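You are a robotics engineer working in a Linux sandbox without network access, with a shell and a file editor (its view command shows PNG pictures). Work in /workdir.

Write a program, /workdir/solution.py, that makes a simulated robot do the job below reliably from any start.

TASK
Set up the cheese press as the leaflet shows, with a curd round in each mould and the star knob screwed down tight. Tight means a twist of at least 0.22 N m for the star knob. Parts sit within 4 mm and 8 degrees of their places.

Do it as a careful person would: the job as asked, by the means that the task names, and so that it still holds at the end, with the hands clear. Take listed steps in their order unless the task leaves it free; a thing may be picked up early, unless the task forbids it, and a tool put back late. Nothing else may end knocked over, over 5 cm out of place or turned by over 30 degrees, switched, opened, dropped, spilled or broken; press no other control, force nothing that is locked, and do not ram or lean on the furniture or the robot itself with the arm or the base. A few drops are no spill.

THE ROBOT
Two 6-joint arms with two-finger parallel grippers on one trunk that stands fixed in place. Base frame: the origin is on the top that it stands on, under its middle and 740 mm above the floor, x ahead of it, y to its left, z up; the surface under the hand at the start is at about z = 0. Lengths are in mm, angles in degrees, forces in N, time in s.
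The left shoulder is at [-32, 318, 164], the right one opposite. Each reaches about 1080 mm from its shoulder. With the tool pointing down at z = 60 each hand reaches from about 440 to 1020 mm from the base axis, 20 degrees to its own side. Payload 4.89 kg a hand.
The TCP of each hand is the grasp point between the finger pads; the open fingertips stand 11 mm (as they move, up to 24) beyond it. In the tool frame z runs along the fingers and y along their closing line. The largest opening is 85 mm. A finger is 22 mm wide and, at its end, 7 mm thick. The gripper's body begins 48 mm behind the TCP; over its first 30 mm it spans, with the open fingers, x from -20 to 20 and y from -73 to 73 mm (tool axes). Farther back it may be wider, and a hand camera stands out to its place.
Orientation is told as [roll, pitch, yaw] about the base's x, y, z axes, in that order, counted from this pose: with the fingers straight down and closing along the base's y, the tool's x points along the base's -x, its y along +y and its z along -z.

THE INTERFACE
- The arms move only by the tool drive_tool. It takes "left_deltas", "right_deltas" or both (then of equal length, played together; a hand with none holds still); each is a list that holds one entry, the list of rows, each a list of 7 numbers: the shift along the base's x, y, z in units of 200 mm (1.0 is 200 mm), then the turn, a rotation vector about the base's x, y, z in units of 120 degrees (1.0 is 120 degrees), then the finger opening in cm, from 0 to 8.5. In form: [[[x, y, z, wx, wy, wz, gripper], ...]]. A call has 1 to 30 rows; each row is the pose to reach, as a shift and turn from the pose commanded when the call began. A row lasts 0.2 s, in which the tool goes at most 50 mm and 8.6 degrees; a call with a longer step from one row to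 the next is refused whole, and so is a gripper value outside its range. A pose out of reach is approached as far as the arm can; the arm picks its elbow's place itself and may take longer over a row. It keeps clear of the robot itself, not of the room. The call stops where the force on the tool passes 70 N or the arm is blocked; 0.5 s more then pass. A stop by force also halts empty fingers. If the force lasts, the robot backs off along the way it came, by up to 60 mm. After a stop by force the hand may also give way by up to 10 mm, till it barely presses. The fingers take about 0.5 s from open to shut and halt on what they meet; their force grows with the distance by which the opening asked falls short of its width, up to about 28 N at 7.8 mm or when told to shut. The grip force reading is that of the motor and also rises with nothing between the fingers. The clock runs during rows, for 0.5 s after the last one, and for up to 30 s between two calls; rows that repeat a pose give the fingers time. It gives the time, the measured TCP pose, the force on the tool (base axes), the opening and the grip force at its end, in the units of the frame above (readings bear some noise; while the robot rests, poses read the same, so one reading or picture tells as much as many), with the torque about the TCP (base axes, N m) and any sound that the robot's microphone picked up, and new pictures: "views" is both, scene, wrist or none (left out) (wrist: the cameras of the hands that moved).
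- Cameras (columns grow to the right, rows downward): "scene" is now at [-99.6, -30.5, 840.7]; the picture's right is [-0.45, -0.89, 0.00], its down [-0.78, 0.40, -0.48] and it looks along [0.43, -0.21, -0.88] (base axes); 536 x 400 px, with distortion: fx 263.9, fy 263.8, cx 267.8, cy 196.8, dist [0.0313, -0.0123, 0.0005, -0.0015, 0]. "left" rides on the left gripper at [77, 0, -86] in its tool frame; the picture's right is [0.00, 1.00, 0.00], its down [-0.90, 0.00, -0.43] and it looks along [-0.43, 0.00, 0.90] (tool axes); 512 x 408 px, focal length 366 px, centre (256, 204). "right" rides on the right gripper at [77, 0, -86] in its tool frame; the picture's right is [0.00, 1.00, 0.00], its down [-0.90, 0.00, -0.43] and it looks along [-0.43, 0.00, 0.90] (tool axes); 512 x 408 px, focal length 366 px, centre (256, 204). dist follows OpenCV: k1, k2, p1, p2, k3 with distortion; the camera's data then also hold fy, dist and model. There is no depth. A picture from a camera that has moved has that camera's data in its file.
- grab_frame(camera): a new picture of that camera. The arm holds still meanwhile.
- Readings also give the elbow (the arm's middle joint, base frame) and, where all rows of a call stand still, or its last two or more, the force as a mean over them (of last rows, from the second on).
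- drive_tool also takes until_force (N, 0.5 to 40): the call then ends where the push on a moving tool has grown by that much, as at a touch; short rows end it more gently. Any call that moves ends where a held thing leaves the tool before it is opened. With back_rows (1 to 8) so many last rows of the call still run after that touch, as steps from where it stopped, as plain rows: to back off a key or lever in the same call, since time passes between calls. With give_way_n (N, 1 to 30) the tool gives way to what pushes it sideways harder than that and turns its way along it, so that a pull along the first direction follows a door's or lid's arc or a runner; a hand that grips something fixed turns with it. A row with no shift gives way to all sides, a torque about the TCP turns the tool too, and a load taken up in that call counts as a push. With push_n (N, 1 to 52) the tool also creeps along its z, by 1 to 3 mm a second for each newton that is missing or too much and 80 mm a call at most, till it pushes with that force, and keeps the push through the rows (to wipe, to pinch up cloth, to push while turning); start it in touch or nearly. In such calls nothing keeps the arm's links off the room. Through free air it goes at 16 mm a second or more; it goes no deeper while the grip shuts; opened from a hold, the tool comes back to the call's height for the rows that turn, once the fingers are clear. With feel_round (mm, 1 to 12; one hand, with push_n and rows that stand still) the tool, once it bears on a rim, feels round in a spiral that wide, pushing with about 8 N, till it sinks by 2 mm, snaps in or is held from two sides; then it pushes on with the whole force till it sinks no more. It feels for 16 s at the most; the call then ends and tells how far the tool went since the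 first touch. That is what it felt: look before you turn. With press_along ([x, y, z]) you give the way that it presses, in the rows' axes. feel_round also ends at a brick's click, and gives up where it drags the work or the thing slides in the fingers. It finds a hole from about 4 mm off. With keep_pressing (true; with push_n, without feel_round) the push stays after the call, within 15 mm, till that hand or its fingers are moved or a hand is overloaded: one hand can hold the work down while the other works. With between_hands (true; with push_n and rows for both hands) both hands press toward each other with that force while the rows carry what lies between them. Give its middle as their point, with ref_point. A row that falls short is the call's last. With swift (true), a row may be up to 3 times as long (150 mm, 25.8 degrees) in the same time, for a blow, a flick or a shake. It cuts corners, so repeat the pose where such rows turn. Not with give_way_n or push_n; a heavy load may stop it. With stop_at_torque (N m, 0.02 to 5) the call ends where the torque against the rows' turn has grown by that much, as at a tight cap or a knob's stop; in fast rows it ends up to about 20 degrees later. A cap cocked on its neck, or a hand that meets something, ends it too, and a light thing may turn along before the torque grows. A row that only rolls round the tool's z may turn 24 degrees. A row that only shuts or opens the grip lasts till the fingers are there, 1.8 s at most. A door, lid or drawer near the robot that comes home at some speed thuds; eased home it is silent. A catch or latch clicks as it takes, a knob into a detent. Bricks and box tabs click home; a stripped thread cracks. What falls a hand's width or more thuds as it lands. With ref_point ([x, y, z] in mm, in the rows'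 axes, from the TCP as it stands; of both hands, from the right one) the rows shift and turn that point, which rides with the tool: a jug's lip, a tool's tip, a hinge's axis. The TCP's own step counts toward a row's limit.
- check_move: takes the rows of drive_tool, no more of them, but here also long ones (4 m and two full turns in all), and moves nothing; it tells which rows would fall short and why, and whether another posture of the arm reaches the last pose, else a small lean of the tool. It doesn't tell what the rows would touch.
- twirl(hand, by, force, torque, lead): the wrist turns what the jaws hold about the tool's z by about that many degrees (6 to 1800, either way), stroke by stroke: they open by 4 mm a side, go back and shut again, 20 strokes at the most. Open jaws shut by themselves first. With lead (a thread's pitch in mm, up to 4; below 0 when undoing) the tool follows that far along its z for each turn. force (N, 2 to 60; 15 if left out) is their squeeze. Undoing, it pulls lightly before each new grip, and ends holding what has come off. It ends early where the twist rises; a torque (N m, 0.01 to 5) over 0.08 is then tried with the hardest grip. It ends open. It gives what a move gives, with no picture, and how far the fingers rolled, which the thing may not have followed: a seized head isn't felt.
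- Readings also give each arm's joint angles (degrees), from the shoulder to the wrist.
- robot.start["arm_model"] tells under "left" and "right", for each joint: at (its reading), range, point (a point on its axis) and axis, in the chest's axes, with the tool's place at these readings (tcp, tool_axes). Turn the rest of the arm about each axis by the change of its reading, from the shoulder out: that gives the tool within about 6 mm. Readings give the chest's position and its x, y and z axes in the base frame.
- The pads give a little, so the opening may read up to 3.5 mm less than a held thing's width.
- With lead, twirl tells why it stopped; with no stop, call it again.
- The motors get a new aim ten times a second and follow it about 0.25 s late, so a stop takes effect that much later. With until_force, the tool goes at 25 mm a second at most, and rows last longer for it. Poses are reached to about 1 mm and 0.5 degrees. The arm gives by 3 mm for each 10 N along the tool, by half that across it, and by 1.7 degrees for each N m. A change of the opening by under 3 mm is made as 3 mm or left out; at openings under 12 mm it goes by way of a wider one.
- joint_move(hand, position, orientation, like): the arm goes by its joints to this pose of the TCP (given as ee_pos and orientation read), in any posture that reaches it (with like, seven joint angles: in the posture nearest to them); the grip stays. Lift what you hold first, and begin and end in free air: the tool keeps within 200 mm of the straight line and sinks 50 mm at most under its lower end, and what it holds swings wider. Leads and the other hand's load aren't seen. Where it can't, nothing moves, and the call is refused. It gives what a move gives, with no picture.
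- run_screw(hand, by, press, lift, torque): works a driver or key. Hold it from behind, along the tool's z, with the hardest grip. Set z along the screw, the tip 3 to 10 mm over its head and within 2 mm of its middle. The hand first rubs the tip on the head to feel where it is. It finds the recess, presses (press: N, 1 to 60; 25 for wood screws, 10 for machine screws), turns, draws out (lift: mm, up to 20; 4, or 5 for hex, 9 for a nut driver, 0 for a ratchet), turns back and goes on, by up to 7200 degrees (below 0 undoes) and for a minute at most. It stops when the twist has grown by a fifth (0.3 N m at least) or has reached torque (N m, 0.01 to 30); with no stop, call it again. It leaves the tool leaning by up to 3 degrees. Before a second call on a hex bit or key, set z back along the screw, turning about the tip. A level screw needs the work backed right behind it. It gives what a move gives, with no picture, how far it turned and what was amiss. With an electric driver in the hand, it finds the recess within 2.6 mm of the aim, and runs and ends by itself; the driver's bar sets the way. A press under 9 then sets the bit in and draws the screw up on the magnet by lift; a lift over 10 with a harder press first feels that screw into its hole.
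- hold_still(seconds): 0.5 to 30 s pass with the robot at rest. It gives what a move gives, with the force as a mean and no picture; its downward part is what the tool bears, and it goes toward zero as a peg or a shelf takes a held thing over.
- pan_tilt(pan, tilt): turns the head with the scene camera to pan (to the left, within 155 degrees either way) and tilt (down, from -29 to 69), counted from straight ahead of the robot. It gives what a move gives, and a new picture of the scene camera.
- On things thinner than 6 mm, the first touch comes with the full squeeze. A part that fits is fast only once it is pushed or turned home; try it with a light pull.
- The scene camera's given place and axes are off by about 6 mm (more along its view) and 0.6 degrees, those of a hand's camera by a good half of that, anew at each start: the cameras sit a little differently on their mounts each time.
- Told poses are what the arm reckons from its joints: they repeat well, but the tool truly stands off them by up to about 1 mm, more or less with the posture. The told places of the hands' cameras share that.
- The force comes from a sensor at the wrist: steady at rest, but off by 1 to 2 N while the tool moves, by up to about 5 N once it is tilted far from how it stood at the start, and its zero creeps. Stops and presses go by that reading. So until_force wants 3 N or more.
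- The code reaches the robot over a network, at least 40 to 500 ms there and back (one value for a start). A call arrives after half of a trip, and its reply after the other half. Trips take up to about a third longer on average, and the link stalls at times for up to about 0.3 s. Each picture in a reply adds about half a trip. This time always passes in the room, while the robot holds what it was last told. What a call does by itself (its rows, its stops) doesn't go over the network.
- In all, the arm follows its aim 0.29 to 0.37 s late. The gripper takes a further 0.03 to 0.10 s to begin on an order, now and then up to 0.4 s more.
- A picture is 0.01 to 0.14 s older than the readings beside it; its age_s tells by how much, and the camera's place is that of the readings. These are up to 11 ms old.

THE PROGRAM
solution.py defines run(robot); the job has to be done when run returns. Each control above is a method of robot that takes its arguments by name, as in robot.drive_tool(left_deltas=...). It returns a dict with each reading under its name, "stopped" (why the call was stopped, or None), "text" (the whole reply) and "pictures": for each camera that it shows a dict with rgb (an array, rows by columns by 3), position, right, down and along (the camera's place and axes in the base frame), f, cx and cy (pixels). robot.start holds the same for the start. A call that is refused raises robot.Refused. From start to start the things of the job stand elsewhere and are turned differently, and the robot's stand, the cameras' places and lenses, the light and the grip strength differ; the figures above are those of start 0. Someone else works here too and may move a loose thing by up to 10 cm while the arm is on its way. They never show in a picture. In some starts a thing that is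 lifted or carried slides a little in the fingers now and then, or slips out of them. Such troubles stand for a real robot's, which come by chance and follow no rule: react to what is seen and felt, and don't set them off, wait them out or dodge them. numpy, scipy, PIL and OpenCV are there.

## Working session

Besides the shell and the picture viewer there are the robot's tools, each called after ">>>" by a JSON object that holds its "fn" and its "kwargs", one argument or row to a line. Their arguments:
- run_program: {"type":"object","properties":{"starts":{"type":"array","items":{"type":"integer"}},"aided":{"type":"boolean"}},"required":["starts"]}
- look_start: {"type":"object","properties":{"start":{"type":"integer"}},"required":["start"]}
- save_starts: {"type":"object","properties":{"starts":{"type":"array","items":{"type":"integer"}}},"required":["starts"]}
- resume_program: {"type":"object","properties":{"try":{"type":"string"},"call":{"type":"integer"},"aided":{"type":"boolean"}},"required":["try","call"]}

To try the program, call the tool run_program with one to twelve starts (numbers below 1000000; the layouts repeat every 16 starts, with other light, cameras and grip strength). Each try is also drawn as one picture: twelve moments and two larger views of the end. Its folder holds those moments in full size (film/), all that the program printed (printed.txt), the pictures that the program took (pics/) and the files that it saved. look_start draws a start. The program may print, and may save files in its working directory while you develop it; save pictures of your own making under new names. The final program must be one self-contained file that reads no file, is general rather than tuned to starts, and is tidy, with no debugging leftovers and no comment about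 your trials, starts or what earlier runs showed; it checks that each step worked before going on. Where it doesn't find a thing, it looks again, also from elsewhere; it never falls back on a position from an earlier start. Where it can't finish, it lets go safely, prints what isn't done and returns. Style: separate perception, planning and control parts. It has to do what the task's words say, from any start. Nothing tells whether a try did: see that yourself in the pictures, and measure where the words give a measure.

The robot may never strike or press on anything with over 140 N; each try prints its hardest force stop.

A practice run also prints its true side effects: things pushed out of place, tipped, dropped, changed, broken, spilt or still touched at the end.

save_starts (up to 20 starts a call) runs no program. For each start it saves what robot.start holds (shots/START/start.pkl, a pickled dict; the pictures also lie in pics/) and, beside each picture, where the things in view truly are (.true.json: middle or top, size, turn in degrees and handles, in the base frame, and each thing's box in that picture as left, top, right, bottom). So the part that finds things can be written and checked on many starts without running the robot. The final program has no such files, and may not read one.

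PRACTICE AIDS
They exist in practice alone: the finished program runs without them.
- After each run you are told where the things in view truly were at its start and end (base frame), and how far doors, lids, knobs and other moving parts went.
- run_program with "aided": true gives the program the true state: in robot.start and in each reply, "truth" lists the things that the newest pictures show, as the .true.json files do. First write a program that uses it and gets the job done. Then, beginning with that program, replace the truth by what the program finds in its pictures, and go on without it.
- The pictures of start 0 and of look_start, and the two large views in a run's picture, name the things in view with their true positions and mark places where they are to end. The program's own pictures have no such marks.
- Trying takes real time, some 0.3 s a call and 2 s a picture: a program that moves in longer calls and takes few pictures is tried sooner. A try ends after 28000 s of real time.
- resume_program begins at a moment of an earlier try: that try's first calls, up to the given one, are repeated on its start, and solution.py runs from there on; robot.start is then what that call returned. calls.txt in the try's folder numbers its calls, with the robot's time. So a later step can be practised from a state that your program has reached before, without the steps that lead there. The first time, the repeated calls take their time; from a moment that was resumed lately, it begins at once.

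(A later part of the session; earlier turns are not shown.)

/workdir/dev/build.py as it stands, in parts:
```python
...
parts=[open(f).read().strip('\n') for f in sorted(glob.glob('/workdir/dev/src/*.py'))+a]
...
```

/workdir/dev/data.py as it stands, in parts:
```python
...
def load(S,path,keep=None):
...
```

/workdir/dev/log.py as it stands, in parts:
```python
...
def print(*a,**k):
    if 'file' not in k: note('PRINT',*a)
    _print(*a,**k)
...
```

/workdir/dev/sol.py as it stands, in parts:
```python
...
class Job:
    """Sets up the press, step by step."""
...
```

```bash
cd /workdir/dev; export OMP_NUM_THREADS=1 OPENBLAS_NUM_THREADS=1; python3 build.py log.py; cp -r src /tmp/src_051; cat src/32_press.py src/40_control.py src/45_moves.py src/50_scout.py
```

```text
# =============================================================================
# PLANNING: what goes where on the press
# =============================================================================

STEPS = ("pan", "mould", "mould", "curd", "curd", "follower", "follower", "bar", "spring", "washer", "knob")
SEAT_HEIGHT = {"pan": 25.0, "mould": 29.0, "curd": 32.5, "follower": 78.5,
               "bar": 112.5, "spring": 128.5, "washer": 158.5, "knob": 167.0}
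ENTRY_HEIGHT = {"mould": 37.0, "curd": 85.0, "follower": 85.0}
RELEASE_ABOVE_SEAT = {"curd": 20.5, "knob": 8.0}


class Press:
    """The base and the parts that are on it so far."""

    def __init__(self):
        self.base = None
        self.parts = {}
        self.in_doubt = False

    def sides(self, kind):
        """The free places for a kind: either side of the post, or on it."""
        return [side for side in ((-1, 1) if STEPS.count(kind) == 2 else (0,)) if (kind, side) not in self.parts]

    def guides(self, kind, side):
        """The things that a part has to fit onto or into."""
        if kind == "mould":
            return [self.parts["pan", 0]]
        if kind in ("curd", "follower"):
            return [self.parts["mould", side]]
        return [self.base] + ([self.parts["follower", -1], self.parts["follower", 1]] if kind == "bar" else [])

    def seat(self, kind, side):
        """The pose in which a part belongs."""
        guides = self.guides(kind, side)
        x, y, _ = moved(guides[0].pose, np.array([side * SEAT_OFFSET * (kind == "mould"), 0.0, 0.0]))
        yaw = yaw_of(self.base.pose)
        if kind == "bar":
            along = guides[2].pose[:2, 3] - guides[1].pose[:2, 3]
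            yaw = np.degrees(np.arctan2(along[1], along[0]))
        return standing(x, y, self.base.pose[2, 3] + SEAT_HEIGHT[kind], yaw)

    def goal(self, kind, side):
        """The poses in which the hand may let go of a part."""
        pose = shift(z=RELEASE_ABOVE_SEAT.get(kind, 0.0)) @ self.seat(kind, side)
        return SimpleNamespace(poses=pose @ yaws(180 if kind in ("pan", "bar") else 15), clear_of=POST_TOP, side=side)
# =============================================================================
# CONTROL: the arms, the fingers and the cameras
# =============================================================================

class Arms:
    """Moves the two arms and keeps their latest readings."""

    def __init__(self, robot):
        self.robot, self.reading = robot, robot.start
        self.opening, self.shortfalls = dict.fromkeys(HANDS, WIDE_OPEN), 0
        self.optics = {camera: Optics(picture, self.pose(camera) if camera in HANDS else np.eye(4))
                       for camera, picture in robot.start["pictures"].items()}

    def call(self, control, **arguments):
        try:
            self.reading = {**self.reading, "stopped": None, **getattr(self.robot, control)(**arguments)}
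        except self.robot.Refused as refusal:
            raise Trouble(f"{control} was refused: {refusal}") from refusal
        return self.reading

    def pose(self, hand):
        pose = shift(*self.reading[hand + "_ee_pos"])
        pose[:3, :3] = Rotation.from_euler("xyz", self.reading[hand + "_orientation"], degrees=True).as_matrix()
        return pose @ pointing_down()

    def joints(self, hand):
        return np.delete(np.array(self.reading[hand + "_joint angles"], float), 2)

    def width(self, hand):
        return self.reading[hand + "_grip_width"]

    def squeeze(self, hand):
        return self.reading[hand + "_grasp_force"]

    def drive(self, hand, poses, **options):
        """One call that takes the tool through poses. Tells why it was stopped, if it was."""
        start = self.pose(hand)
        rows = np.column_stack([(poses[:, :3, 3] - start[:3, 3]) / 200, turn_between(start, poses) / 120,
                                np.full(len(poses), self.opening[hand] / 10)])
        return self.call("drive_tool", **{hand + "_deltas": [rows.tolist()]}, **options)["stopped"]

    def play(self, hand, poses):
        """Takes the tool through any number of poses, and checks that it got there."""
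        while len(poses):
            swings = np.linalg.norm(turn_between(np.concatenate([[self.pose(hand)], poses[:-1]]), poses), axis=1)
            count = min(30, np.searchsorted(np.cumsum(swings), 165.0))
            stopped = self.drive(hand, poses[:count])
            if stopped:
                raise Trouble(f"the {hand} arm was stopped: {stopped}")
            self.check_arrival(hand, poses[count - 1])
            poses = poses[count:]

    def check_arrival(self, hand, wanted):
        reached = self.pose(hand)
        if np.linalg.norm((reached - wanted)[:3, 3]) > 4 or np.linalg.norm(turn_between(reached, wanted)) > 2.5:
            self.shortfalls += 1
            raise FellShort(f"the {hand} arm fell short")

    def line(self, hand, pose, step=45.0):
        self.play(hand, steps_between(self.pose(hand), pose, step))

    def feel(self, hand, pose, force, step=5.0):
        """Goes slowly towards a pose until the hand is pushed with a force. Tells how far off it then is."""
        poses = steps_between(self.pose(hand), pose, step)
        for first in range(0, len(poses), 30):
            if self.drive(hand, poses[first:first + 30], until_force=force):
                return np.linalg.norm((self.pose(hand) - pose)[:3, 3])
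        self.check_arrival(hand, pose)
        return 0.0

    def feel_round(self, hand, radius, force=8.0):
        """Feels in a spiral for the hole that the load bears beside, and pushes it down into it."""
        self.drive(hand, self.pose(hand)[None], feel_round=radius, push_n=force, press_along=[0, 0, -1])

    def follow(self, hand, postures):
        """Goes through postures in straight joint moves."""
        legs = [np.linspace(one, other, int(joint_distance(one, other) / 2) + 2)
                for one, other in zip(postures, postures[1:])]
        tools = tool_poses(hand, np.vstack(legs))
        rows = np.maximum(np.linalg.norm(np.diff(tools[:, :3, 3], axis=0), axis=1) / 42,
                          np.linalg.norm(turn_between(tools[:-1], tools[1:]), axis=1) / 7.4).cumsum()
        eased = np.concatenate([[0.4], np.arange(1.1, rows[-1] - 0.4), [rows[-1] - 0.4]]).clip(0, rows[-1])
        self.play(hand, tools[np.append(np.searchsorted(rows, np.sort(eased)) + 1, -1)])

    def grip(self, hand, opening, rows=1):
        """Sets the fingers' opening. Tells why the call was stopped, if it was."""
        self.opening[hand] = float(np.clip(opening, 0, WIDE_OPEN))
        return self.drive(hand, np.array([self.pose(hand)] * rows))

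    def twirl(self, hand, angle, torque, lead):
        """Turns what is between the fingers, and ends with them open. Tells why it stopped early, if it did."""
        stopped = self.call("twirl", hand=hand, by=angle, force=25, torque=torque, lead=lead)["stopped"]
        self.opening[hand] = self.width(hand)
        return stopped

    def surroundings(self, hand):
        """What of the robot may stand in a camera's view."""
        links = [some(arm_capsules(arm, self.joints(arm)), slice(0, 5 if arm == hand else None)) for arm in HANDS]
        return [(ones[0], others[0], radii) for ones, others, radii in links]

    def view(self, camera):
        """The view in the latest reply."""
        hand = {"tool": self.pose(camera), "opening": self.width(camera)} if camera in HANDS else {}
        return self.optics[camera].view(self.reading["pictures"][camera], capsules=self.surroundings(camera), **hand)

    def look(self, hand):
        self.call("grab_frame", camera=hand)
        return self.view(hand)

    def look_round(self, pan, tilt):
        self.call("pan_tilt", pan=pan, tilt=tilt)
        return self.view("scene")
# =============================================================================
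# CONTROL: moving about the room
# =============================================================================

def densely(postures, step=80.0):
    """Postures all along the straight joint moves through some postures."""
    return np.vstack([np.linspace(one, other, int(joint_distance(one, other) / step) + 2)
                      for one, other in zip(postures, postures[1:])])


def busy_postures(hand):
    """Postures all over the middle of the table, where both arms work."""
    joints = joint_angles(hand, np.array([shift(x, y, 200) @ pointing_down(yaw)
                                          for x, y, yaw in lattice([300, 600], [-200, 0, 200], [-60, 60])]))
    return joints[np.isfinite(joints).all(axis=1)]


class Mover:
    """Takes the arms about the room, and each one out of the other's way."""

    def __init__(self, arms, room):
        self.arms, self.room = arms, room
        self.load = dict.fromkeys(HANDS)

    def space(self, hand, without=()):
        return Space(self.room, hand, without, self.arms.joints(OTHER[hand]))

    def route(self, space, goal, caution=0.0):
        hand = space.hand
        return space.route(self.arms.joints(hand), goal, self.arms.opening[hand], self.load[hand], caution)

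    def go(self, hand, goal):
        """Takes an arm to a posture, round the other arm as that stands."""
        for caution in (0.0, 12.0, 24.0):
            if joint_distance(self.arms.joints(hand), goal) < 2:
                return
            with suppress(FellShort):
                return self.arms.follow(hand, self.route(self.space(hand), goal, caution))
        raise FellShort(f"the {hand} arm did not get through")

    def travel(self, hand, goal):
        """Takes an arm to a posture, with the other arm folded away first if it is in the way."""
        self.make_room(hand, densely(self.route(Space(self.room, hand), goal)))
        self.go(hand, goal)

    def lift_clear(self, hand):
        """Raises a hand well above the press, or as far towards that as there is room."""
        pose = self.arms.pose(hand)
        joints = joint_angles(hand, np.array([shift(z=z) @ pose for z in (100, 60, 30)]))
        free = joints[self.space(hand).travel_margins(joints, self.arms.opening[hand]) > 5]
        if pose[2, 3] < POST_TOP + 140 and len(free):
            self.go(hand, free[0])

    def make_room(self, hand, postures, load=None):
        """Folds the other arm away if it stands too near to postures of this one; after shortfalls, farther."""
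        other, wanted = OTHER[hand], arm_capsules(hand, postures, WIDE_OPEN, load or self.load[hand])
        now = self.arms.joints(other)
        gap, enough = arm_gaps(other, now[None], wanted)[0], min(44 + 8 * self.arms.shortfalls, 76)
        if gap > enough:
            return
        rests = folded(np.arange(-160.0, 161.0, 16.0), [np.clip(now[5], -120, 120)])
        rests = rests[self.space(other).travel_margins(rests, self.arms.opening[other], self.load[other]) > 5]
        gaps = arm_gaps(other, rests, wanted)
        later_gaps = arm_gaps(other, rests, arm_capsules(hand, busy_postures(hand)))
        merits = 25 * gaps.clip(None, enough + 4) + 3 * gaps.clip(None, 90) + later_gaps.clip(None, 120)
        order = np.argsort(joint_distance(rests, now) / 40 + 3 * (rests[:, 0] - 10).clip(0) - merits)
        for rest in rests[order][gaps[order] > gap + 10][:3]:
            try:
                note("rest", other, rest, round(gap))
                return self.go(other, rest)
            except Trouble as trouble:
                print(f"A rest was left out: {trouble}.")
# =============================================================================
# CONTROL: looking round
# =============================================================================

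class Scout:
    """Looks the table over with the cameras and fills the room with what it finds."""

    def __init__(self, arms, mover):
        self.arms, self.mover, self.room = arms, mover, mover.room

    def view_from(self, hand, posture):
        """A list of the view from a posture; it is empty if the arm cannot get there."""
        try:
            self.mover.go(hand, posture)
        except Trouble as trouble:
            print(f"A viewpoint was left out: {trouble}.")
            return []
        return [self.arms.look(hand)]

    def tour(self, hand, survey, least_gain):
        """One hand's pictures from high up."""
        views = []
        self.mover.make_room(hand, busy_postures(hand))
        survey.prepare(hand, self.arms.joints(OTHER[hand]))
        while (posture := survey.next_posture(self.arms.joints(hand), least_gain)) is not None:
            for view in self.view_from(hand, posture):
                survey.mark(view)
                views.append(view)
        return views

    def lacking(self):
        return [kind for kind, (count, _) in INVENTORY.items()
                if kind not in SUPPORTS and len(self.room.all(kind)) < count]

    def survey(self, overviews):
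        """Looks, and looks again from elsewhere, until nothing is lacking. Then maps the rest of the table."""
        survey, views = Survey(self.room, self.arms.optics), {hand: [] for hand in HANDS}
        for view in overviews:
            survey.mark(view, worth=0.0)
        for least_gain in (7.0, 1.2, 0.4):
            for hand in HANDS:
                views[hand] += self.tour(hand, survey, least_gain)
            table = take_stock(self.room, views["left"] + views["right"], overviews)
            for hand in filter(views.get, HANDS):
                self.arms.optics[hand].mount = calibrate(views[hand], self.room.things)
            if not self.lacking():
                break
            survey.need = np.maximum(survey.need, 0.03)
        self.room.clutter, self.room.bare_cells = table.clutter(self.room.things), table.open_cells()
        if self.room.all("leaflet"):
            self.room.travel_height = LOW_TRAVEL

    def views_from(self, hand, postures):
        """The views from some postures, taken in turn from the nearer end."""
        if len(postures):
            self.mover.make_room(hand, densely(np.vstack([self.arms.joints(hand), postures])))
        order = -1 if self.arms.joints(hand)[5] > 0 else 1
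        return [view for posture in postures[::order] for view in self.view_from(hand, posture)]

    def calibrate(self, hand):
        """Finds exactly where a hand's camera sits, from views all round a large thing."""
        views = self.views_from(hand, calibration_postures(Space(self.room, hand), self.room.things))
        if len(views) > 2:
            self.arms.optics[hand].mount = calibrate(views, self.room.things)

    def close_views(self, thing):
        """Up to three views of a thing from near by, taken with the hand that gets round it best."""
        rounds = {hand: postures_round(Space(self.room, hand), thing) for hand in HANDS}
        hand = max(HANDS, key=lambda hand: len(rounds[hand]))
        return self.views_from(hand, thinned(rounds[hand], 3))

    def find(self, place, first_hand):
        """Looks for what is lacking, first near a place and then all over the table."""
        survey, views = Survey(self.room, self.arms.optics), []
        distances = np.linalg.norm((survey.cells - place)[:, :2], axis=1)
        for radius in (150.0, 400.0, np.inf):
            survey.need = np.where(distances < radius, np.maximum(survey.need * bool(views), 0.3), 0.0)
            for hand in (first_hand, OTHER[first_hand]):
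                more = self.tour(hand, survey, 1.5)
                views += more
                if more:
                    count = len(self.room.things)
                    take_stock(self.room, views)
                    for thing in self.room.things[count:]:
                        locate(thing, views, self.room.things, reach=20.0)
                    note("find", radius, hand, len(views), self.lacking())
                if not self.lacking():
                    return
        self.room.mistakes.clear()
```

```bash
cd /workdir/dev; cat src/55_handle.py; cat mkresume.py log.py build.py n.sh
```

```text
# =============================================================================
# CONTROL: handling and fitting the parts
# =============================================================================

CURD_SQUEEZE = (0.4, 3.2)


class Handler:
    """Takes things, keeps an eye on them in the fingers and sets them down."""

    def __init__(self, arms, mover, planner):
        self.arms, self.mover, self.room, self.planner = arms, mover, mover.room, planner
        self.way_back, self.source = dict.fromkeys(HANDS), dict.fromkeys(HANDS)
        self.last_loss = None

    def held(self, hand):
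        load = self.mover.load[hand]
        return Thing(load.kind, self.arms.pose(hand) @ load.pose)

    def go_in(self, hand, hover):
        """Goes to where a straight way down begins, and keeps that place to come back to."""
        self.arms.line(hand, hover)
        self.way_back[hand] = hover[:3, 3]

    def come_out(self, hand):
        """Goes back along the straight way, if the hand is on one, as far as the arm reaches."""
        if self.way_back[hand] is not None:
            pose = self.arms.pose(hand)
            with suppress(FellShort):
                self.arms.line(hand, shift(*(self.way_back[hand] - pose[:3, 3])) @ pose, 18.0)
            self.way_back[hand] = None

    def forget(self, hand, thing):
        """Notes that a thing has to be looked for."""
        self.last_loss = thing.middle, hand
        if thing in self.room.things:
            self.room.things.remove(thing)
            self.room.mistakes.append(thing)

    def reach(self, plan):
        """Brings the fingers down at a thing. Gives their pose on it, or None if the plan no longer fits."""
        arms, hand, thing = self.arms, plan.hand, plan.thing
        arms.opening[hand] = plan.pick.opening
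        self.mover.travel(hand, plan.pick.joints[-1])
        grasp, planned = inverse(thing.pose) @ plan.pick.end, thing.points()
        if not locate(thing, [arms.look(hand)], self.room.things):
            self.forget(hand, thing)
            raise Trouble(f"the {thing.kind} is not where it was seen")
        change = np.linalg.norm(thing.points() - planned, axis=1).max()
        note("hover", thing.kind, round(change, 1), thing.pose[:3, 3], round(tilt_of(thing.pose), 1))
        if change > np.clip(plan.pick.gap - 1.5, 2.0, 6.0):
            return None
        self.go_in(hand, shift(*plan.pick.out) @ thing.pose @ grasp)
        if arms.feel(hand, thing.pose @ grasp, 5.0) > 2.0:
            raise Trouble(f"the hand was stopped on its way to the {thing.kind}")
        return grasp

    def push(self, plan):
        """Pushes a thing gently along the table with the fingers shut."""
        hand, stroke = plan.hand, plan.pick.push
        self.mover.make_room(hand, plan.pick.joints)
        if self.reach(plan) is None:
            return
        left = self.arms.feel(hand, shift(*stroke) @ self.arms.pose(hand), 8.0)
        gone = unit(stroke) * max(0.0, np.linalg.norm(stroke) - left - RUN_UP)
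        plan.thing.pose, self.way_back[hand] = shift(*gone) @ plan.thing.pose, self.way_back[hand] + gone
        self.come_out(hand)
        if left > 10:
            raise Trouble(f"the {plan.thing.kind} did not slide")

    def take(self, plan):
        """Grips a thing. Tells if it did, rather than finding that the plan no longer fits."""
        arms, hand, thing = self.arms, plan.hand, plan.thing
        load = Thing(thing.kind, inverse(plan.grasp.pose))
        self.mover.make_room(hand, np.vstack([plan.pick.joints, plan.place.joints]), load)
        grasp = self.reach(plan)
        if grasp is None:
            return False
        if not is_still_there(thing, arms.look(hand), self.room.things):
            raise Trouble(f"the {thing.kind} is not between the fingers")
        in_hand = inverse(arms.pose(hand)) @ thing.pose @ grasp @ load.pose
        self.close_on(hand, thing.kind)
        if not self.feels(hand, thing.kind):
            width = arms.width(hand)
            arms.grip(hand, plan.pick.opening)
            raise Trouble(f"the fingers closed to {width:.0f} mm on the {thing.kind}")
        self.room.things.remove(thing)
        self.source[hand] = plan.pick.joints[-1], plan.pick.out, arms.pose(hand)
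        self.mover.load[hand] = Thing(thing.kind, shift(y=(load.pose - in_hand)[1, 3]) @ in_hand)
        return True

    def close_on(self, hand, kind):
        """Closes the fingers on a thing; on a curd in the smallest steps, until the grip is light and steady."""
        arms, hold = self.arms, GRIPS[kind].hold
        for spare in (9.0, 6.0, 3.0, 0.0) if kind == "curd" else (0.0,):
            arms.grip(hand, hold + spare)
        for _ in range(4 if kind == "curd" else 0):
            if not arms.grip(hand, hold, rows=3) and CURD_SQUEEZE[0] < arms.squeeze(hand) < CURD_SQUEEZE[1]:
                return

    def feels(self, hand, kind):
        """Whether the fingers' width and force are those of a grip on a kind."""
        rule, width = GRIPS[kind], self.arms.width(hand)
        if kind == "curd":
            return width < rule.width and self.arms.squeeze(hand) > CURD_SQUEEZE[0]
        return max(1.2, rule.width - 4.5) < width < rule.width + 3

    def is_empty(self, hand, kind):
        """Whether the fingers have closed as far as they were told, with nothing to hold them apart."""
        return not self.feels(hand, kind) and self.arms.width(hand) < GRIPS[kind].hold + 2

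    def check_load(self, hand):
        """Measures how the load sits in the fingers, and gives the view. A load that is gone is forgotten."""
        load, view = self.mover.load[hand], self.arms.look(hand)
        (share, pose), empty = place_in_hand(load, view), self.is_empty(hand, load.kind)
        if share < 0.25 or not (self.feels(hand, load.kind) or load.kind == "curd"):
            if not empty:
                self.put_back(hand)
            self.forget(hand, self.let_go(hand))
            raise Trouble(f"the {load.kind} has slipped {'out of' if empty else 'in'} the fingers")
        load.pose = pose
        if self.way_back[hand] is None and self.held(hand).points()[:, 2].min() < LOW_TRAVEL - 10:
            self.mover.lift_clear(hand)
        return view

    def put_back(self, hand):
        """Takes a load whose place in the fingers is unknown back to where it came from, and eases it down."""
        posture, out, end = self.source[hand]
        self.come_out(hand)
        self.mover.travel(hand, posture)
        self.go_in(hand, shift(*out) @ end)
        self.arms.feel(hand, end, 4.0)

    def way_to(self, hand, goal):
        """The straight way down to a goal for the load as it sits now, or None."""
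        return self.planner.place(Space(self.room, hand), self.mover.load[hand], goal, self.arms.joints(hand))

    def let_go(self, hand):
        """Opens the fingers and gives the thing that was held."""
        thing = self.held(hand)
        self.arms.grip(hand, max(GRIPS[thing.kind].release, self.arms.opening[hand]))
        self.mover.load[hand] = None
        return thing

    def set_down(self, hand, goals):
        """Sets the load down at the first of some goals on the table that it can be taken to."""
        arms, load = self.arms, self.mover.load[hand]
        way = next(filter(None, (self.way_to(hand, goal) for goal in goals)), None)
        if way is None:
            raise Trouble(f"there is no room to set the {load.kind} down")
        pose = way.end @ load.pose
        with self.planner.trying(hand, way):
            self.mover.travel(hand, way.joints[-1])
            self.check_load(hand)
            end = pose @ inverse(load.pose)
            self.go_in(hand, shift(*way.out) @ end)
            if arms.feel(hand, shift(*10 * unit(way.out)) @ end, 4.0) > 2.0:
                raise Trouble(f"something is in the way of the {load.kind}")
            arms.feel(hand, shift(z=-2.0) @ end, 3.0, 1.5)
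        self.room.add(come_to_rest(self.let_go(hand).kind, pose))
        self.come_out(hand)

    def free(self, hand):
        """Gets a hand out into free air, and sets down on the table whatever it holds."""
        self.come_out(hand)
        load = self.mover.load[hand]
        if load:
            self.check_load(hand)
            self.set_down(hand, self.planner.rests(load, [hand]))


TIGHT = 0.35
THREAD_LEAD = 1.5


class Fitter:
    """Puts held parts into the press."""

    def __init__(self, handler, scout, press):
        self.handler, self.scout, self.press = handler, scout, press
        self.arms, self.mover, self.room = handler.arms, handler.mover, handler.room

    def find_guides(self, hand, guides, view):
        """Measures where the things are that the load has to fit."""
        for guide in guides:
            others = [thing for thing in (*self.room.things, self.handler.held(hand)) if thing is not guide]
            spread = upright_spread(guide.kind, 3.0, 0.5, 0.05)
            share, seen = fit_upright(guide.kind, [guide.pose], spread, [view], others, COARSE_TO_FINE)
            note("guide", guide.kind, share, (seen.pose - guide.pose)[:3, 3])
            if share > GOOD_SHARE:
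                guide.pose = seen.pose
            elif guide is guides[0]:
                self.press.in_doubt = True
                raise Trouble(f"the {guide.kind} is not as it was")

    def insert(self, hand, side):
        """Takes the load to the press, lowers it onto its seat and lets go."""
        handler, press, load = self.handler, self.press, self.mover.load[hand]
        guides, way = press.guides(load.kind, side), handler.way_to(hand, press.goal(load.kind, side))
        if way is None or load.kind == "knob" and way.end[2, 2] > -0.995:
            raise Trouble(f"the {load.kind} sits badly in the fingers")
        twin = turn(z=yaw_of(inverse(press.seat(load.kind, side)) @ way.end @ load.pose))
        with handler.planner.trying(hand, way):
            self.mover.make_room(hand, way.joints)
            hover, optics = shift(*way.out) @ way.end, self.arms.optics[hand]
            self.mover.travel(hand, viewing_posture(self.mover.space(hand), hover, load, guides, optics))
            self.find_guides(hand, guides, handler.check_load(hand))
            self.seat_load(hand, press.seat(load.kind, side) @ twin, way.out[2])
        if load.kind == "knob":
            self.tighten(hand)
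        handler.let_go(hand)
        handler.come_out(hand)

    def seat_load(self, hand, seat, rise):
        """Brings the load down onto a seat from so high above where it is let go, slowly where it may catch."""
        arms, load = self.arms, self.mover.load[hand]
        entry = ENTRY_HEIGHT.get(load.kind, POST_TOP) - SEAT_HEIGHT[load.kind]
        last = RELEASE_ABOVE_SEAT.get(load.kind, 0.0)

        def above(height):
            return shift(z=height) @ seat @ inverse(load.pose)

        self.handler.go_in(hand, above(last + rise))
        if arms.feel(hand, above(entry + 10), 5.0) > 2.0:
            raise Trouble(f"something is in the way of the {load.kind}")
        self.handler.check_load(hand)
        arms.line(hand, above(entry + 5))
        self.lower(hand, seat, max(entry - 9, last), 1.5)
        if entry - 9 > last + 10:
            self.lower(hand, seat, last + 10, 5.0)
        self.lower(hand, seat, last, 1.5, overshoot=0.0 if load.kind == "curd" else 2.0)

    def lower(self, hand, seat, height, step, overshoot=0.0):
        """Lowers the load straight down to a height above its seat, feeling round where it catches."""
        def still_to_go():
            return self.handler.held(hand).points()[:, 2].min() - seat[2, 3] - height

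        kind = self.mover.load[hand].kind
        near_enough = 5.0 if kind in ("pan", "curd") else 3.0
        for attempts_left in (2, 1, 0):
            if still_to_go() + overshoot > 0.5:
                self.arms.feel(hand, shift(z=-still_to_go() - overshoot) @ self.arms.pose(hand), 3.0 + step, step)
            note("lowered", height, round(still_to_go(), 1))
            if still_to_go() > near_enough:
                self.handler.check_load(hand)
            if still_to_go() < near_enough:
                return
            if kind == "curd" or not attempts_left:
                raise Trouble(f"the {kind} does not go in")
            self.arms.feel_round(hand, 4.0)

    def tighten(self, hand):
        """Screws the knob down until the twist has twice risen to what is tight."""
        arms, post, stops = self.arms, self.press.base.pose[:2, 3], 0
        for angle in (360, *[1800] * 8):
            stopped = arms.twirl(hand, angle, TIGHT, THREAD_LEAD)
            stops = stops + 1 if stopped and "torque asked" in stopped else 0
            if stops == 2:
                return
            pose = arms.pose(hand)
            arms.line(hand, shift(*post, pose[2, 3]) @ pointing_down(yaw_of(pose) + 180))
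        raise Trouble("the knob does not get tight")

    def confirm(self, hand, kind, side):
        """Looks, if need be twice, whether a part that was let go over the press sits in its place."""
        seat = self.press.seat(kind, side)
        if np.linalg.norm((self.arms.pose(hand) - seat)[:2, 3]) > 130:
            return False
        return (self.enter(kind, side, [self.arms.look(hand)])
                or self.enter(kind, side, self.scout.close_views(Thing(kind, seat))))

    def enter(self, kind, side, views):
        """Counts a part as fitted if the views show it in its place, and tells whether they do."""
        part = seated_part(kind, self.press.seat(kind, side), views, self.room.things) if views else None
        if part:
            self.room.add(part)
            self.press.parts[kind, side] = part
        return part is not None

    def recheck_press(self, kind):
        """Finds the base again, with the parts on it. Tells whether one more part of a kind sits in its place."""
        base, before = self.press.base, self.press.base.pose
        views = self.scout.close_views(base)
        if not views or not locate(base, views, [base]):
            raise Trouble("the press base was not found again")
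        for part in self.press.parts.values():
            part.pose = base.pose @ inverse(before) @ part.pose
        self.press.in_doubt = False
        return any(self.enter(kind, side, views) for side in self.press.sides(kind))
"""mkresume.py RUN CALL : builds solution.py that restores the snapshot taken at that call (a STEP)"""
import sys,snap,pickle,base64,zlib,os
run,n=sys.argv[1],int(sys.argv[2]);sn=snap.snaps(run);d=sn[n]
if not isinstance(d['clutter'],list): d['clutter']=[d['clutter']]
blob=base64.b64encode(zlib.compress(pickle.dumps(d))).decode()
open('/tmp/res.py','w').write(f'''
import base64,zlib
def _prepare(self):
    d=pickle.loads(zlib.decompress(base64.b64decode("{blob}")))
    r=Room(d['edges']);r.things=[Thing(k,p) for k,p in d['things']];r.clutter=d['clutter'];r.bare_cells=d['bare'];r.travel_height=d['height']
    self.equip(r);self.press.base=r.all('base')[0];self.press.parts={{k:r.things[i] for k,i in d['parts'].items()}};self.arms.opening=d['opening']
    for c,(cit,lens,mount,tables) in d['optics'].items():
        o=self.arms.optics[c]=Optics.__new__(Optics);o.camera_in_tool,o.lens,o.mount,o.tables=cit,SimpleNamespace(**lens),mount,tables
    STATE['n']={n}
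Job.prepare=_prepare
''')
os.system('python3 build.py log.py /tmp/res.py '+' '.join(sys.argv[3:]))
import pickle,time,traceback,sys
np.set_printoptions(precision=1,suppress=True,linewidth=220)
LOG=[];STATE={}
def note(*a):
    with open('notes.txt','a') as f: print(STATE.get('t'),*[round(float(x),2) if isinstance(x,(float,np.floating)) else x for x in a],file=f)
_call=Arms.call
def _logged_call(self,control,**arguments):
    STATE['n']=STATE.get('n',0)+1
    o=_call(self,control,**arguments);STATE['t']=f"{STATE['n']}@{o['time_s']:.0f}"
    fr=[f.name for f in traceback.extract_stack()[:-1]]
    if control in('grab_frame','pan_tilt'):
        cam=arguments.get('camera','scene');job=STATE.get('job');room=getattr(job,'room',None);mover=getattr(job,'mover',None)
        tag=[f for f in fr if f not in('look','look_round','<listcomp>')][-1]
        LOG.append(dict(tag=tag,n=STATE['n'],mount=self.optics[cam].mount,reading={k:o[k] for k in o if k not in('pictures','text','arm_model')},
            picture={cam:dict(o['pictures'][cam],rgb=cv2.imencode('.png',o['pictures'][cam]['rgb'])[1])},
            things=[(t.kind,t.pose.copy()) for t in room.things] if room else [],load={h:(l.kind,l.pose.copy()) for h,l in mover.load.items() if l} if mover else {}))
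    elif control!='drive_tool': h=arguments.get('hand','right');note('   ',control,arguments,o[h+'_ee_pos'],o[h+'_orientation'],[l for l in o['text'].split('\n') if l and not l.startswith(('time_s','left_','right_','chest','head','truth'))])
    else:
        h='left' if 'left_deltas' in arguments else 'right';opt={k:v for k,v in arguments.items() if 'deltas' not in k}
        if opt or o['stopped'] or 'grip' in fr[-3:] or o.get('sound'):
            note('      ',fr[-2],opt,'z',o[h+'_ee_pos'][2],'F',o[h+'_wrist_force'],'T',o[h+'_wrist_torque'],'w',o[h+'_grip_width'],o[h+'_grasp_force'],o['stopped'] or '',o.get('sound') or '')
        extra=[l for l in o['text'].split('\n') if l and not l.startswith(('time_s','left_','right_','chest','head','truth')) and 'joints allow' not in l and 'hardest press' not in l]
        if extra and (not o['stopped'] or 'feel_round' in opt): note('      text:',extra)
    return o
Arms.call=_logged_call
_init=Job.__init__
def _job_init(self,robot): STATE['job']=self;_init(self,robot)
Job.__init__=_job_init
_step=Job.step
def _job_step(self,kind,*a,**k):
    r=self.room;p=self.press
    STATE.setdefault('snaps',{})[STATE['n']]=dict(edges=r.edges,things=[(t.kind,t.pose.copy()) for t in r.things],clutter=list(r.clutter),bare=r.bare_cells,height=r.travel_height,
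        parts={k:r.things.index(t) for k,t in p.parts.items()},opening=dict(self.arms.opening),
        optics={c:(o.camera_in_tool,vars(o.lens),o.mount,list(o.tables)) for c,o in self.arms.optics.items()})
    note('STEP',kind)
    return _step(self,kind,*a,**k)
Job.step=_job_step
_do=Job.do
def _job_do(self):
    try: _do(self)
    except Trouble: raise
    except Exception: note(traceback.format_exc());print('CRASH');raise
Job.do=_job_do
_print=print
def print(*a,**k):
    if 'file' not in k: note('PRINT',*a)
    _print(*a,**k)
_run=run
def run(robot):
    try: _run(robot)
    except Exception: note(traceback.format_exc());raise
    finally: pickle.dump(LOG,open('log.pkl','wb'));pickle.dump(STATE.get('snaps'),open('snaps.pkl','wb'))
"""build.py [extra files...] : joins dev/src/*.py (and extras) into solution.py ; -o path to write elsewhere ; without extras and -o the notes are stripped"""
import glob,sys,re
a=sys.argv[1:];out='/workdir/solution.py';final=not a or '--final' in a
if '--final' in a: a.remove('--final')
if '-o' in a: i=a.index('-o');out=a[i+1];del a[i:i+2]
parts=[open(f).read().strip('\n') for f in sorted(glob.glob('/workdir/dev/src/*.py'))+a]
text='\n\n\n'.join(parts)+'\n'
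if final: text=re.sub(r'(?m)^ *note\(.*\n','',text)
open(out,'w').write(text)
#!/bin/bash
# n.sh run_dir [from-pattern]
sed -n "/${2:-.}/,\$p" /workdir/runs/$1/notes.txt | sed 's/stopped in row \([0-9]*\) ([a-z]* hand): the force on the tool changed by as much as was asked/FS\1/; s/; the commanded pose now.*//; s/np.float64//g; s/array//g; s/  */ /g; s/\[ /[/g' | grep -v "feel {'until_force'.*[0-9] *$" | cut -c1-${3:-200}
```

```bash
cd /workdir/dev; ls ../runs | tail -12; ./n.sh 050_start91 "STEP curd" 170 | head -90
```

```text
049_start82
049_start84
049_start85
049_start99
050_start88
050_start89
050_start90
050_start91
050_start93
050_start95
050_start96
050_start97
149@383 STEP curd
149@383 plan curd left 0 -1 30 58
149@383 rest right [-144. -22. 62. 40. 90. 5.6] -84
151@392 PRINT Setback: there is no free way for the left arm.
151@392 plan curd left 0 -1 30 58
151@392 PRINT Setback: there is no free way for the left arm.
151@392 plan curd left 0 -1 30 53
151@392 rest right [80. -22. 62. 40. 90. 5.8] -25
153@423 rest right [96. -22. 62. 40. 90. 5.6] 60
157@437 locate curd [[0.71, 0.71], [0.67, 0.71], [0.67, 0.71], [0.66, 0.7], [0.67, 0.71], [0.67, 0.71], [0.67, 0.71]]
157@437 hover curd 2.6 [206.4 -396.1 0. ] 0.0
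160@443 down 0.72 [0.1 -0.3 0.2]
161@444 grip {} z 57.7 F [0.6, -0.2, -0.2] T [0.03, 0.06, 0.04] w 52.4 0.1 
162@446 grip {} z 57.7 F [0.7, -0.1, 0.1] T [0.02, 0.08, 0.04] w 49.3 0.2 
163@446 grip {} z 57.9 F [0.6, 0.2, 0.6] T [0.01, 0.04, 0.05] w 45.0 2.4 
164@448 grip {} z 57.9 F [0.5, -0.1, 0.0] T [0.03, 0.07, 0.04] w 44.0 1.7 stopped in row 1 (left hand): the held thing left the tool; the commanded pose is now the measur
165@449 grip {} z 57.9 F [0.3, 0.1, 0.2] T [0.01, 0.04, 0.04] w 43.7 1.9 
167@451 held [0.68, 0.61, 0.68, 0.61] 6 0.68 [-0.5 0.1 0. ] [0. 0. -0.] 43.7
169@454 held [0.7, 0.61, 0.7, 0.61] 6 0.7 [0.1 0.5 -0. ] [-0. 0. 0.] 43.7
169@454 guide mould 0.93 [0.5 2. 0. ]
172@461 held [0.73, 0.63, 0.73, 0.63] 6 0.73 [0.3 -0. 0. ] [-0. 0. 0.] 43.7
174@465 lowered 43.5 -0.8
175@467 lowered 30.5 0.8
176@469 lowered 20.5 -0.2
177@470 grip {} z 110.1 F [0.2, 0.3, 0.2] T [-0.04, -0.02, 0.02] w 57.7 0.1 
179@473 placed 1 0.65 [-0.6 1. -0.4] [0.1 -0.3 0. ] [0.94]
179@473 STEP curd
179@473 plan curd left 0 1 30 53
179@473 rest right [-144. -22. 62. 40. 90. 5.5] -10
183@486 locate curd [[0.73, 0.73], [0.69, 0.73], [0.69, 0.73], [0.69, 0.73], [0.69, 0.73], [0.69, 0.73], [0.69, 0.73]]
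183@486 hover curd 3.5 [-30.8 -299.8 -0.1] 0.0
186@492 down 0.71 [-0.1 -0.1 0.1]
187@494 grip {} z 57.3 F [-0.5, 0.1, 0.3] T [-0.01, -0.08, 0.04] w 52.4 0.0 
188@495 grip {} z 57.3 F [-0.3, -0.1, 0.2] T [0.01, -0.04, 0.04] w 49.6 0.1 
189@496 grip {} z 57.5 F [-0.3, -0.2, 0.9] T [0.03, -0.05, 0.04] w 45.0 1.2 
190@498 grip {} z 56.9 F [-0.1, 0.6, -0.1] T [-0.04, -0.06, 0.03] w 44.0 0.2 stopped in row 1 (left hand): the held thing left the tool; the commanded pose is now the mea
191@499 grip {} z 56.9 F [0.1, 0.2, -0.7] T [0.0, -0.03, 0.03] w 44.0 0.9 
193@501 held [0.07, -0.02, 0.08, 0.02] 80 0.08 [0.3 0.3 -0. ] [0. -0. -0.] 43.7
194@504 grip {} z 147.6 F [-0.4, 0.6, -0.7] T [-0.06, -0.08, 0.03] w 57.7 0.1 
194@504 PRINT Setback: the curd has slipped out of the fingers.
200@513 locate curd [[0.41, 0.41], [0.57, 0.42], [0.77, 0.66], [0.69, 0.66], [0.69, 0.66], [0.69, 0.66], [0.69, 0.66], [0.73, 0.66], [0.73, 0.66], [0.73, 0.66], [0.73, 0.
200@513 find 150.0 left 3 []
200@513 plan curd left push [-21.9 -40.4 0. ] 30 12
200@513 rest right [-160. -22. 62. 40. 90. 5.2] 72
203@526 locate curd [[0.75, 0.75], [0.71, 0.75], [0.71, 0.75], [0.71, 0.75], [0.71, 0.75], [0.71, 0.75], [0.71, 0.75]]
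203@526 hover curd 1.3 [-26.7 -268. 24.1] 90.0
207@538 plan curd left push [-46. -2.1 0. ] 30 12
209@542 locate curd [[0.38, 0.38], [0.51, 0.55], [0.35, 0.39], [0.35, 0.39], [0.26, 0.3], [0.52, 0.56], [0.52, 0.56]]
209@542 hover curd 18.8 [-47.8 -290.4 24. ] 90.0
209@542 plan curd left push [-13.8 -43.9 -0. ] 30 12
211@549 locate curd [[0.7, 0.7], [0.66, 0.7], [0.66, 0.7], [0.66, 0.7], [0.66, 0.7], [0.66, 0.7], [0.66, 0.7]]
211@549 hover curd 2.1 [-49.2 -290.5 23.9] 90.0
215@560 plan curd left push [-15.9 -43.2 -0. ] 30 12
217@563 locate curd [[0.68, 0.68], [0.68, 0.76], [0.66, 0.74], [0.67, 0.75], [0.58, 0.66], [0.64, 0.68], [0.64, 0.68], [0.64, 0.68], [0.64, 0.68], [0.64, 0.68], [0.64, 0.
217@563 hover curd 2.5 [-60.6 -322. 23.9] 90.0
221@576 plan curd left push [55.7 44. 0. ] 30 12
223@582 locate curd [[0.6, 0.6], [0.42, 0.26], [0.71, 0.61], [0.63, 0.61], [0.63, 0.61], [0.63, 0.61], [0.7, 0.64], [0.69, 0.63], [0.66, 0.6], [0.67, 0.61], [0.68, 0.62],
223@582 hover curd 2.0 [-71.5 -353.8 23.7] 90.0
227@596 plan curd left push [45.4 7.4 0. ] 30 -4
229@601 locate curd [[0.33, 0.33], [0.45, 0.31], [0.68, 0.58], [0.64, 0.58], [0.64, 0.58], [0.66, 0.59], [0.67, 0.6], [0.64, 0.58], [0.64, 0.58]]
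229@601 hover curd 15.8 [-28.4 -318.3 23.7] 90.0
236@623 locate curd [[0.66, 0.66], [0.47, 0.29], [0.55, 0.42], [0.58, 0.66], [0.58, 0.66], [0.58, 0.66], [0.62, 0.66], [0.62, 0.66], [0.62, 0.66], [0.62, 0.66], [0.62, 0.
236@623 PRINT Setback: no hand can take the curd as it was seen.
242@644 locate curd [[0.67, 0.67], [0.46, 0.29], [0.52, 0.39], [0.59, 0.67], [0.59, 0.67], [0.59, 0.67], [0.63, 0.67], [0.63, 0.67], [0.63, 0.67], [0.63, 0.67], [0.63, 0.
242@644 PRINT Setback: no hand can take the curd as it was seen.
249@667 locate curd [[0.68, 0.68], [0.43, 0.26], [0.55, 0.42], [0.6, 0.68], [0.6, 0.68], [0.6, 0.68], [0.6, 0.68], [0.64, 0.68], [0.64, 0.68], [0.64, 0.68], [0.64, 0.68],
249@667 PRINT Setback: no hand can take the curd as it was seen.
256@689 locate curd [[0.68, 0.68], [0.48, 0.3], [0.56, 0.42], [0.6, 0.68], [0.6, 0.68], [0.6, 0.68], [0.64, 0.68], [0.64, 0.68], [0.64, 0.68], [0.64, 0.68], [0.64, 0.68],
256@689 PRINT Setback: no hand can take the curd as it was seen.
262@709 locate curd [[0.65, 0.65], [0.43, 0.26], [0.53, 0.4], [0.57, 0.65], [0.57, 0.65], [0.58, 0.66], [0.61, 0.65], [0.61, 0.65], [0.62, 0.66], [0.62, 0.66], [0.62, 0.6
262@709 PRINT Setback: no hand can take the curd as it was seen.
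269@731 locate curd [[0.67, 0.67], [0.45, 0.28], [0.52, 0.39], [0.59, 0.67], [0.59, 0.67], [0.59, 0.67], [0.63, 0.67], [0.63, 0.67], [0.62, 0.66], [0.62, 0.66], [0.63, 0.
269@731 PRINT Setback: no hand can take the curd as it was seen.
276@754 locate curd [[0.65, 0.65], [0.45, 0.28], [0.52, 0.39], [0.58, 0.66], [0.58, 0.66], [0.58, 0.66], [0.58, 0.66], [0.62, 0.66], [0.62, 0.66], [0.62, 0.66], [0.62, 0.
276@754 PRINT Setback: no hand can take the curd as it was seen.
283@777 locate curd [[0.66, 0.66], [0.46, 0.3], [0.55, 0.42], [0.58, 0.66], [0.58, 0.66], [0.58, 0.66], [0.62, 0.66], [0.62, 0.66], [0.62, 0.66], [0.62, 0.66], [0.63, 0.6
283@777 PRINT Setback: no hand can take the curd as it was seen.
290@800 locate curd [[0.66, 0.66], [0.45, 0.28], [0.52, 0.39], [0.58, 0.66], [0.58, 0.66], [0.58, 0.66], [0.62, 0.66], [0.62, 0.66], [0.62, 0.66], [0.61, 0.65], [0.62, 0.
290@800 PRINT Setback: no hand can take the curd as it was seen.
297@823 locate curd [[0.65, 0.65], [0.44, 0.27], [0.52, 0.39], [0.57, 0.65], [0.57, 0.65], [0.57, 0.65], [0.62, 0.66], [0.61, 0.65], [0.61, 0.65], [0.61, 0.65], [0.61, 0.
297@823 PRINT Setback: no hand can take the curd as it was seen.
304@846 locate curd [[0.67, 0.67], [0.46, 0.29], [0.53, 0.4], [0.59, 0.67], [0.59, 0.67], [0.59, 0.67], [0.63, 0.67], [0.63, 0.67], [0.63, 0.67], [0.63, 0.67], [0.63, 0.6
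304@846 PRINT Setback: no hand can take the curd as it was seen.
310@868 locate curd [[0.65, 0.65], [0.46, 0.29], [0.55, 0.41], [0.57, 0.65], [0.57, 0.65], [0.57, 0.65], [0.61, 0.65], [0.62, 0.66], [0.61, 0.65], [0.61, 0.65], [0.61, 0.
310@868 PRINT Setback: no hand can take the curd as it was seen.
317@891 locate curd [[0.66, 0.66], [0.43, 0.26], [0.54, 0.41], [0.58, 0.66], [0.58, 0.66], [0.58, 0.66], [0.62, 0.66], [0.62, 0.66], [0.62, 0.66], [0.62, 0.66], [0.62, 0.
317@891 PRINT Setback: no hand can take the curd as it was seen.
317@891 PRINT Stopped: the curd could not be fitted. Not done: curd, follower, follower, bar, spring, washer, knob.
```

```bash
cd /workdir/dev; export OMP_NUM_THREADS=1 OPENBLAS_NUM_THREADS=1; cat /tmp/stop1.py; cat > /tmp/mk91.py <<'E'
import pickle,numpy as np
L=pickle.load(open('/workdir/runs/050_start91/log.pkl','rb'))
e=[x for x in L if x['n']==242][0]
for k,p in e['things']:
    if k=='curd': print(np.round(p,2))
c=[p for k,p in e['things'] if k=='curd' and abs(p[2,2])<.5][0]
open('/tmp/x91.py','w').write(f'''
_prep0=Job.prepare
def _prep1(self):
    _prep0(self)
    for t in self.room.things:
        if t.kind=="curd" and t not in self.press.parts.values(): t.pose=np.array({c.tolist()})
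    STATE['n']=242
Job.prepare=_prep1
''')
E
python3 /tmp/mk91.py; python3 mkresume.py 050_start91 179 /tmp/x91.py /tmp/stop1.py; sed -n 238,246p ../runs/050_start91/calls.txt | cut -c1-150
```

```text
_step1=Job.step
def _step2(self,kind):
    _step1(self,kind);raise Trouble('done')
Job.step=_step2
[[-1.0000e-02 -1.0000e+00  0.0000e+00  1.8288e+02]
 [ 1.0000e+00 -1.0000e-02  0.0000e+00 -4.8800e+01]
 [ 0.0000e+00  0.0000e+00  1.0000e+00  3.2230e+01]
 [ 0.0000e+00  0.0000e+00  0.0000e+00  1.0000e+00]]
[[  -0.     -0.78    0.63  -28.48]
 [  -0.      0.63    0.78 -318.85]
 [  -1.      0.     -0.     23.23]
 [   0.      0.      0.      1.  ]]
238 637.7 s drive_tool
239 639.1 s drive_tool
240 639.3 s grab_frame
241 643.9 s drive_tool
242 644.1 s grab_frame
243 655.0 s drive_tool
244 655.2 s grab_frame
245 659.8 s drive_tool
246 659.9 s grab_frame
```

>>> {"fn": "resume_program", "kwargs": {
  "try": "050_start91",
  "call": 242
}}

```text
start 91: the program ran to its end; ended at 778 s after 66 calls; force stops 0; side effects: none; picture: runs/051_start91/film.png
truly, at the start (base frame, mm): drip pan middle [60.0, 251.0, 12.0], turned 169.0 degrees; cheese mould middle [276.0, 191.0, 28.0], turned -52.0 degrees; wooden follower middle [292.0, -432.0, 26.0], turned 59.0 degrees; cheese mould middle [422.0, 233.0, 28.0], turned 58.0 degrees; curd round middle [-31.0, -301.0, 23.0], turned -179.0 degrees; wooden follower middle [229.0, -255.0, 26.0], turned -90.0 degrees; press bar middle [372.0, -62.0, 8.0], turned 68.0 degrees; press spring middle [284.0, -97.0, 15.0], turned 84.0 degrees; thrust washer middle [221.0, -167.0, 5.0], turned 95.0 degrees; star knob middle [7.0, -105.0, 11.0], turned 59.0 degrees; leaflet middle [680.0, -50.0, 133.0], turned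 -73.0 degrees; mortar middle [719.0, -595.0, 45.0], turned -20.0 degrees
truly, at the end (base frame, mm): drip pan middle [184.0, 1.0, 37.0], turned -90.0 degrees; cheese mould middle [184.0, 52.0, 57.0], turned 159.0 degrees; curd round middle [182.0, -49.0, 56.0], turned -153.0 degrees; cheese mould middle [183.0, -51.0, 57.0], turned 163.0 degrees; curd round middle [184.0, 50.0, 56.0], turned -81.0 degrees; press bar middle [372.0, -62.0, 8.0], turned 68.0 degrees; press spring middle [284.0, -97.0, 15.0], turned 84.0 degrees; thrust washer middle [221.0, -167.0, 5.0], turned 95.0 degrees; press base middle [184.0, 0.0, 91.0], turned -90.0 degrees
Setback: the left arm was stopped: stopped in row 4 (left hand): the held thing left the tool; the commanded pose is now the measured one.
Stopped: done. Not done: follower, follower, bar, spring, washer, knob.
```

```bash
cd /workdir/dev; ./n.sh 051_start91 "STEP curd" 170 | head -90
```

```text
None STEP curd
None plan curd left 90.0 None 30 10
244@650 locate curd [[0.53, 0.53], [0.39, 0.25], [0.63, 0.52], [0.6, 0.53], [0.59, 0.52], [0.59, 0.52], [0.6, 0.53], [0.59, 0.52], [0.59, 0.52]]
244@650 hover curd 0.5 [-28.6 -318.7 23.7] 90.0
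247@658 down 0.35 [0.4 -0.4 -1. ]
248@660 grip {} z 33.0 F [0.2, -0.9, 1.3] T [0.15, 0.04, 0.11] w 52.1 0.1 
249@661 grip {} z 33.0 F [0.4, -1.3, 1.1] T [0.19, 0.08, 0.11] w 49.3 0.2 
250@663 grip {} z 33.0 F [0.5, -1.0, 0.9] T [0.16, 0.08, 0.09] w 45.9 0.0 
251@665 grip {} z 33.1 F [0.4, -1.1, 1.6] T [0.19, 0.04, 0.11] w 43.7 0.7 
252@666 grip {} z 33.1 F [0.7, -1.0, 1.4] T [0.17, 0.07, 0.09] w 43.7 0.8 
254@668 held [0.44, 0.35, 0.51, 0.39] 44 0.51 [-2.4 -0.1 4.4] [0. 0. -0.] 43.7
256@673 held [0.36, 0.28, 0.34, 0.27] 44 0.39 [-0.8 -1.3 0.1] [-0. 0. -0.] 43.1
260@683 grip {} z 35.8 F [-0.5, 0.5, 0.4] T [-0.07, -0.11, 0.02] w 57.4 0.1 
261@685 plan curd left -45.0 None 30 26
263@690 locate curd [[0.66, 0.66], [0.46, 0.27], [0.66, 0.51], [0.78, 0.71], [0.77, 0.7], [0.74, 0.71], [0.74, 0.71], [0.74, 0.7], [0.74, 0.71], [0.74, 0.71], [0.74, 0.71
263@690 hover curd 34.9 [359.8 92.3 23.9] 90.0
263@690 plan curd left -45.0 None 30 30
265@697 locate curd [[0.66, 0.66], [0.44, 0.25], [0.67, 0.5], [0.75, 0.65], [0.75, 0.66], [0.71, 0.65], [0.71, 0.65], [0.71, 0.66], [0.71, 0.66], [0.71, 0.65], [0.71, 0.6
265@697 hover curd 0.5 [360. 92.2 23.8] 90.0
268@705 down 0.47 [-0.3 0. -0.6]
269@706 grip {} z 32.3 F [-1.4, 1.0, -1.6] T [0.06, -0.08, -0.12] w 52.4 0.0 
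270@708 grip {} z 32.2 F [-1.2, 1.0, -1.5] T [0.06, -0.07, -0.11] w 49.3 0.1 
271@709 grip {} z 32.2 F [-1.0, 0.9, -1.3] T [0.06, -0.06, -0.09] w 46.8 0.3 
272@710 grip {} z 32.4 F [-1.6, 0.9, -1.1] T [0.12, -0.11, -0.16] w 43.1 2.0 
273@712 grip {} z 32.4 F [-1.2, 0.7, -0.6] T [0.08, -0.1, -0.13] w 43.1 1.1 
274@713 play {} z 89.8 F [-0.9, 1.3, -3.2] T [0.12, 0.02, -0.07] w 42.8 1.2 stopped in row 4 (left hand): the held thing left the tool; the commanded pose is now the meas
274@713 PRINT Setback: the left arm was stopped: stopped in row 4 (left hand): the held thing left the tool; the commanded pose is now the measured one.
276@714 held [0.5, 0.46, 0.52, 0.47] 44 0.52 [-0.9 0.9 1.3] [-0. -0.1 0. ] 42.8
278@721 held [0.23, 0.3, 0.3, 0.42] 44 0.45 [-2.4 -2.1 1. ] [-0.1 0.3 0.1] 42.8
282@731 grip {} z 29.0 F [-0.9, -1.0, -1.5] T [0.28, -0.14, -0.02] w 56.7 0.1 
283@733 plan curd left 0 1 30 72
285@736 locate curd [[0.54, 0.54], [0.79, 0.52], [0.84, 0.61], [0.85, 0.62], [0.77, 0.53], [0.73, 0.49], [0.73, 0.49], [0.77, 0.54]]
285@736 hover curd 1.6 [349. 111.1 -0.6] 0.0
288@744 down 0.45 [-0. 0.7 -0.8]
289@745 grip {} z 57.4 F [-0.6, 0.2, 0.2] T [-0.04, -0.14, 0.04] w 52.1 0.0 
290@747 grip {} z 57.4 F [-0.4, -0.1, 0.6] T [0.01, -0.1, 0.03] w 48.7 0.1 
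291@749 grip {} z 57.4 F [-0.7, 0.1, 0.5] T [-0.02, -0.12, 0.04] w 45.9 0.0 
292@750 grip {} z 57.7 F [-0.7, 0.2, 1.1] T [-0.03, -0.15, 0.03] w 43.1 1.4 
293@752 grip {} z 57.7 F [-0.7, 0.2, 1.3] T [-0.03, -0.15, 0.02] w 43.1 1.0 
295@754 held [0.48, 0.38, 0.49, 0.41] 44 0.49 [0.5 -1.6 0. ] [0. 0. 0.] 43.1
297@757 held [0.52, 0.51, 0.54, 0.5] 44 0.54 [-0.1 0.6 0. ] [0.1 0. 0. ] 43.1
297@757 guide mould 0.86 [0.8 2.2 -0.1]
300@764 held [0.53, 0.5, 0.53, 0.49] 44 0.53 [0.1 0.1 0. ] [0.1 0. 0. ] 43.1
302@769 lowered 43.5 -0.2
303@770 lowered 30.5 0.1
304@772 lowered 20.5 0.0
305@774 grip {} z 110.8 F [0.2, -0.5, 0.4] T [0.08, -0.02, 0.03] w 57.4 0.0 
307@776 placed 1 0.57 [4.4 -0.8 0.4] [0.1 -0.1 -0. ] [0.9]
307@776 PRINT Stopped: done. Not done: follower, follower, bar, spring, washer, knob.
```

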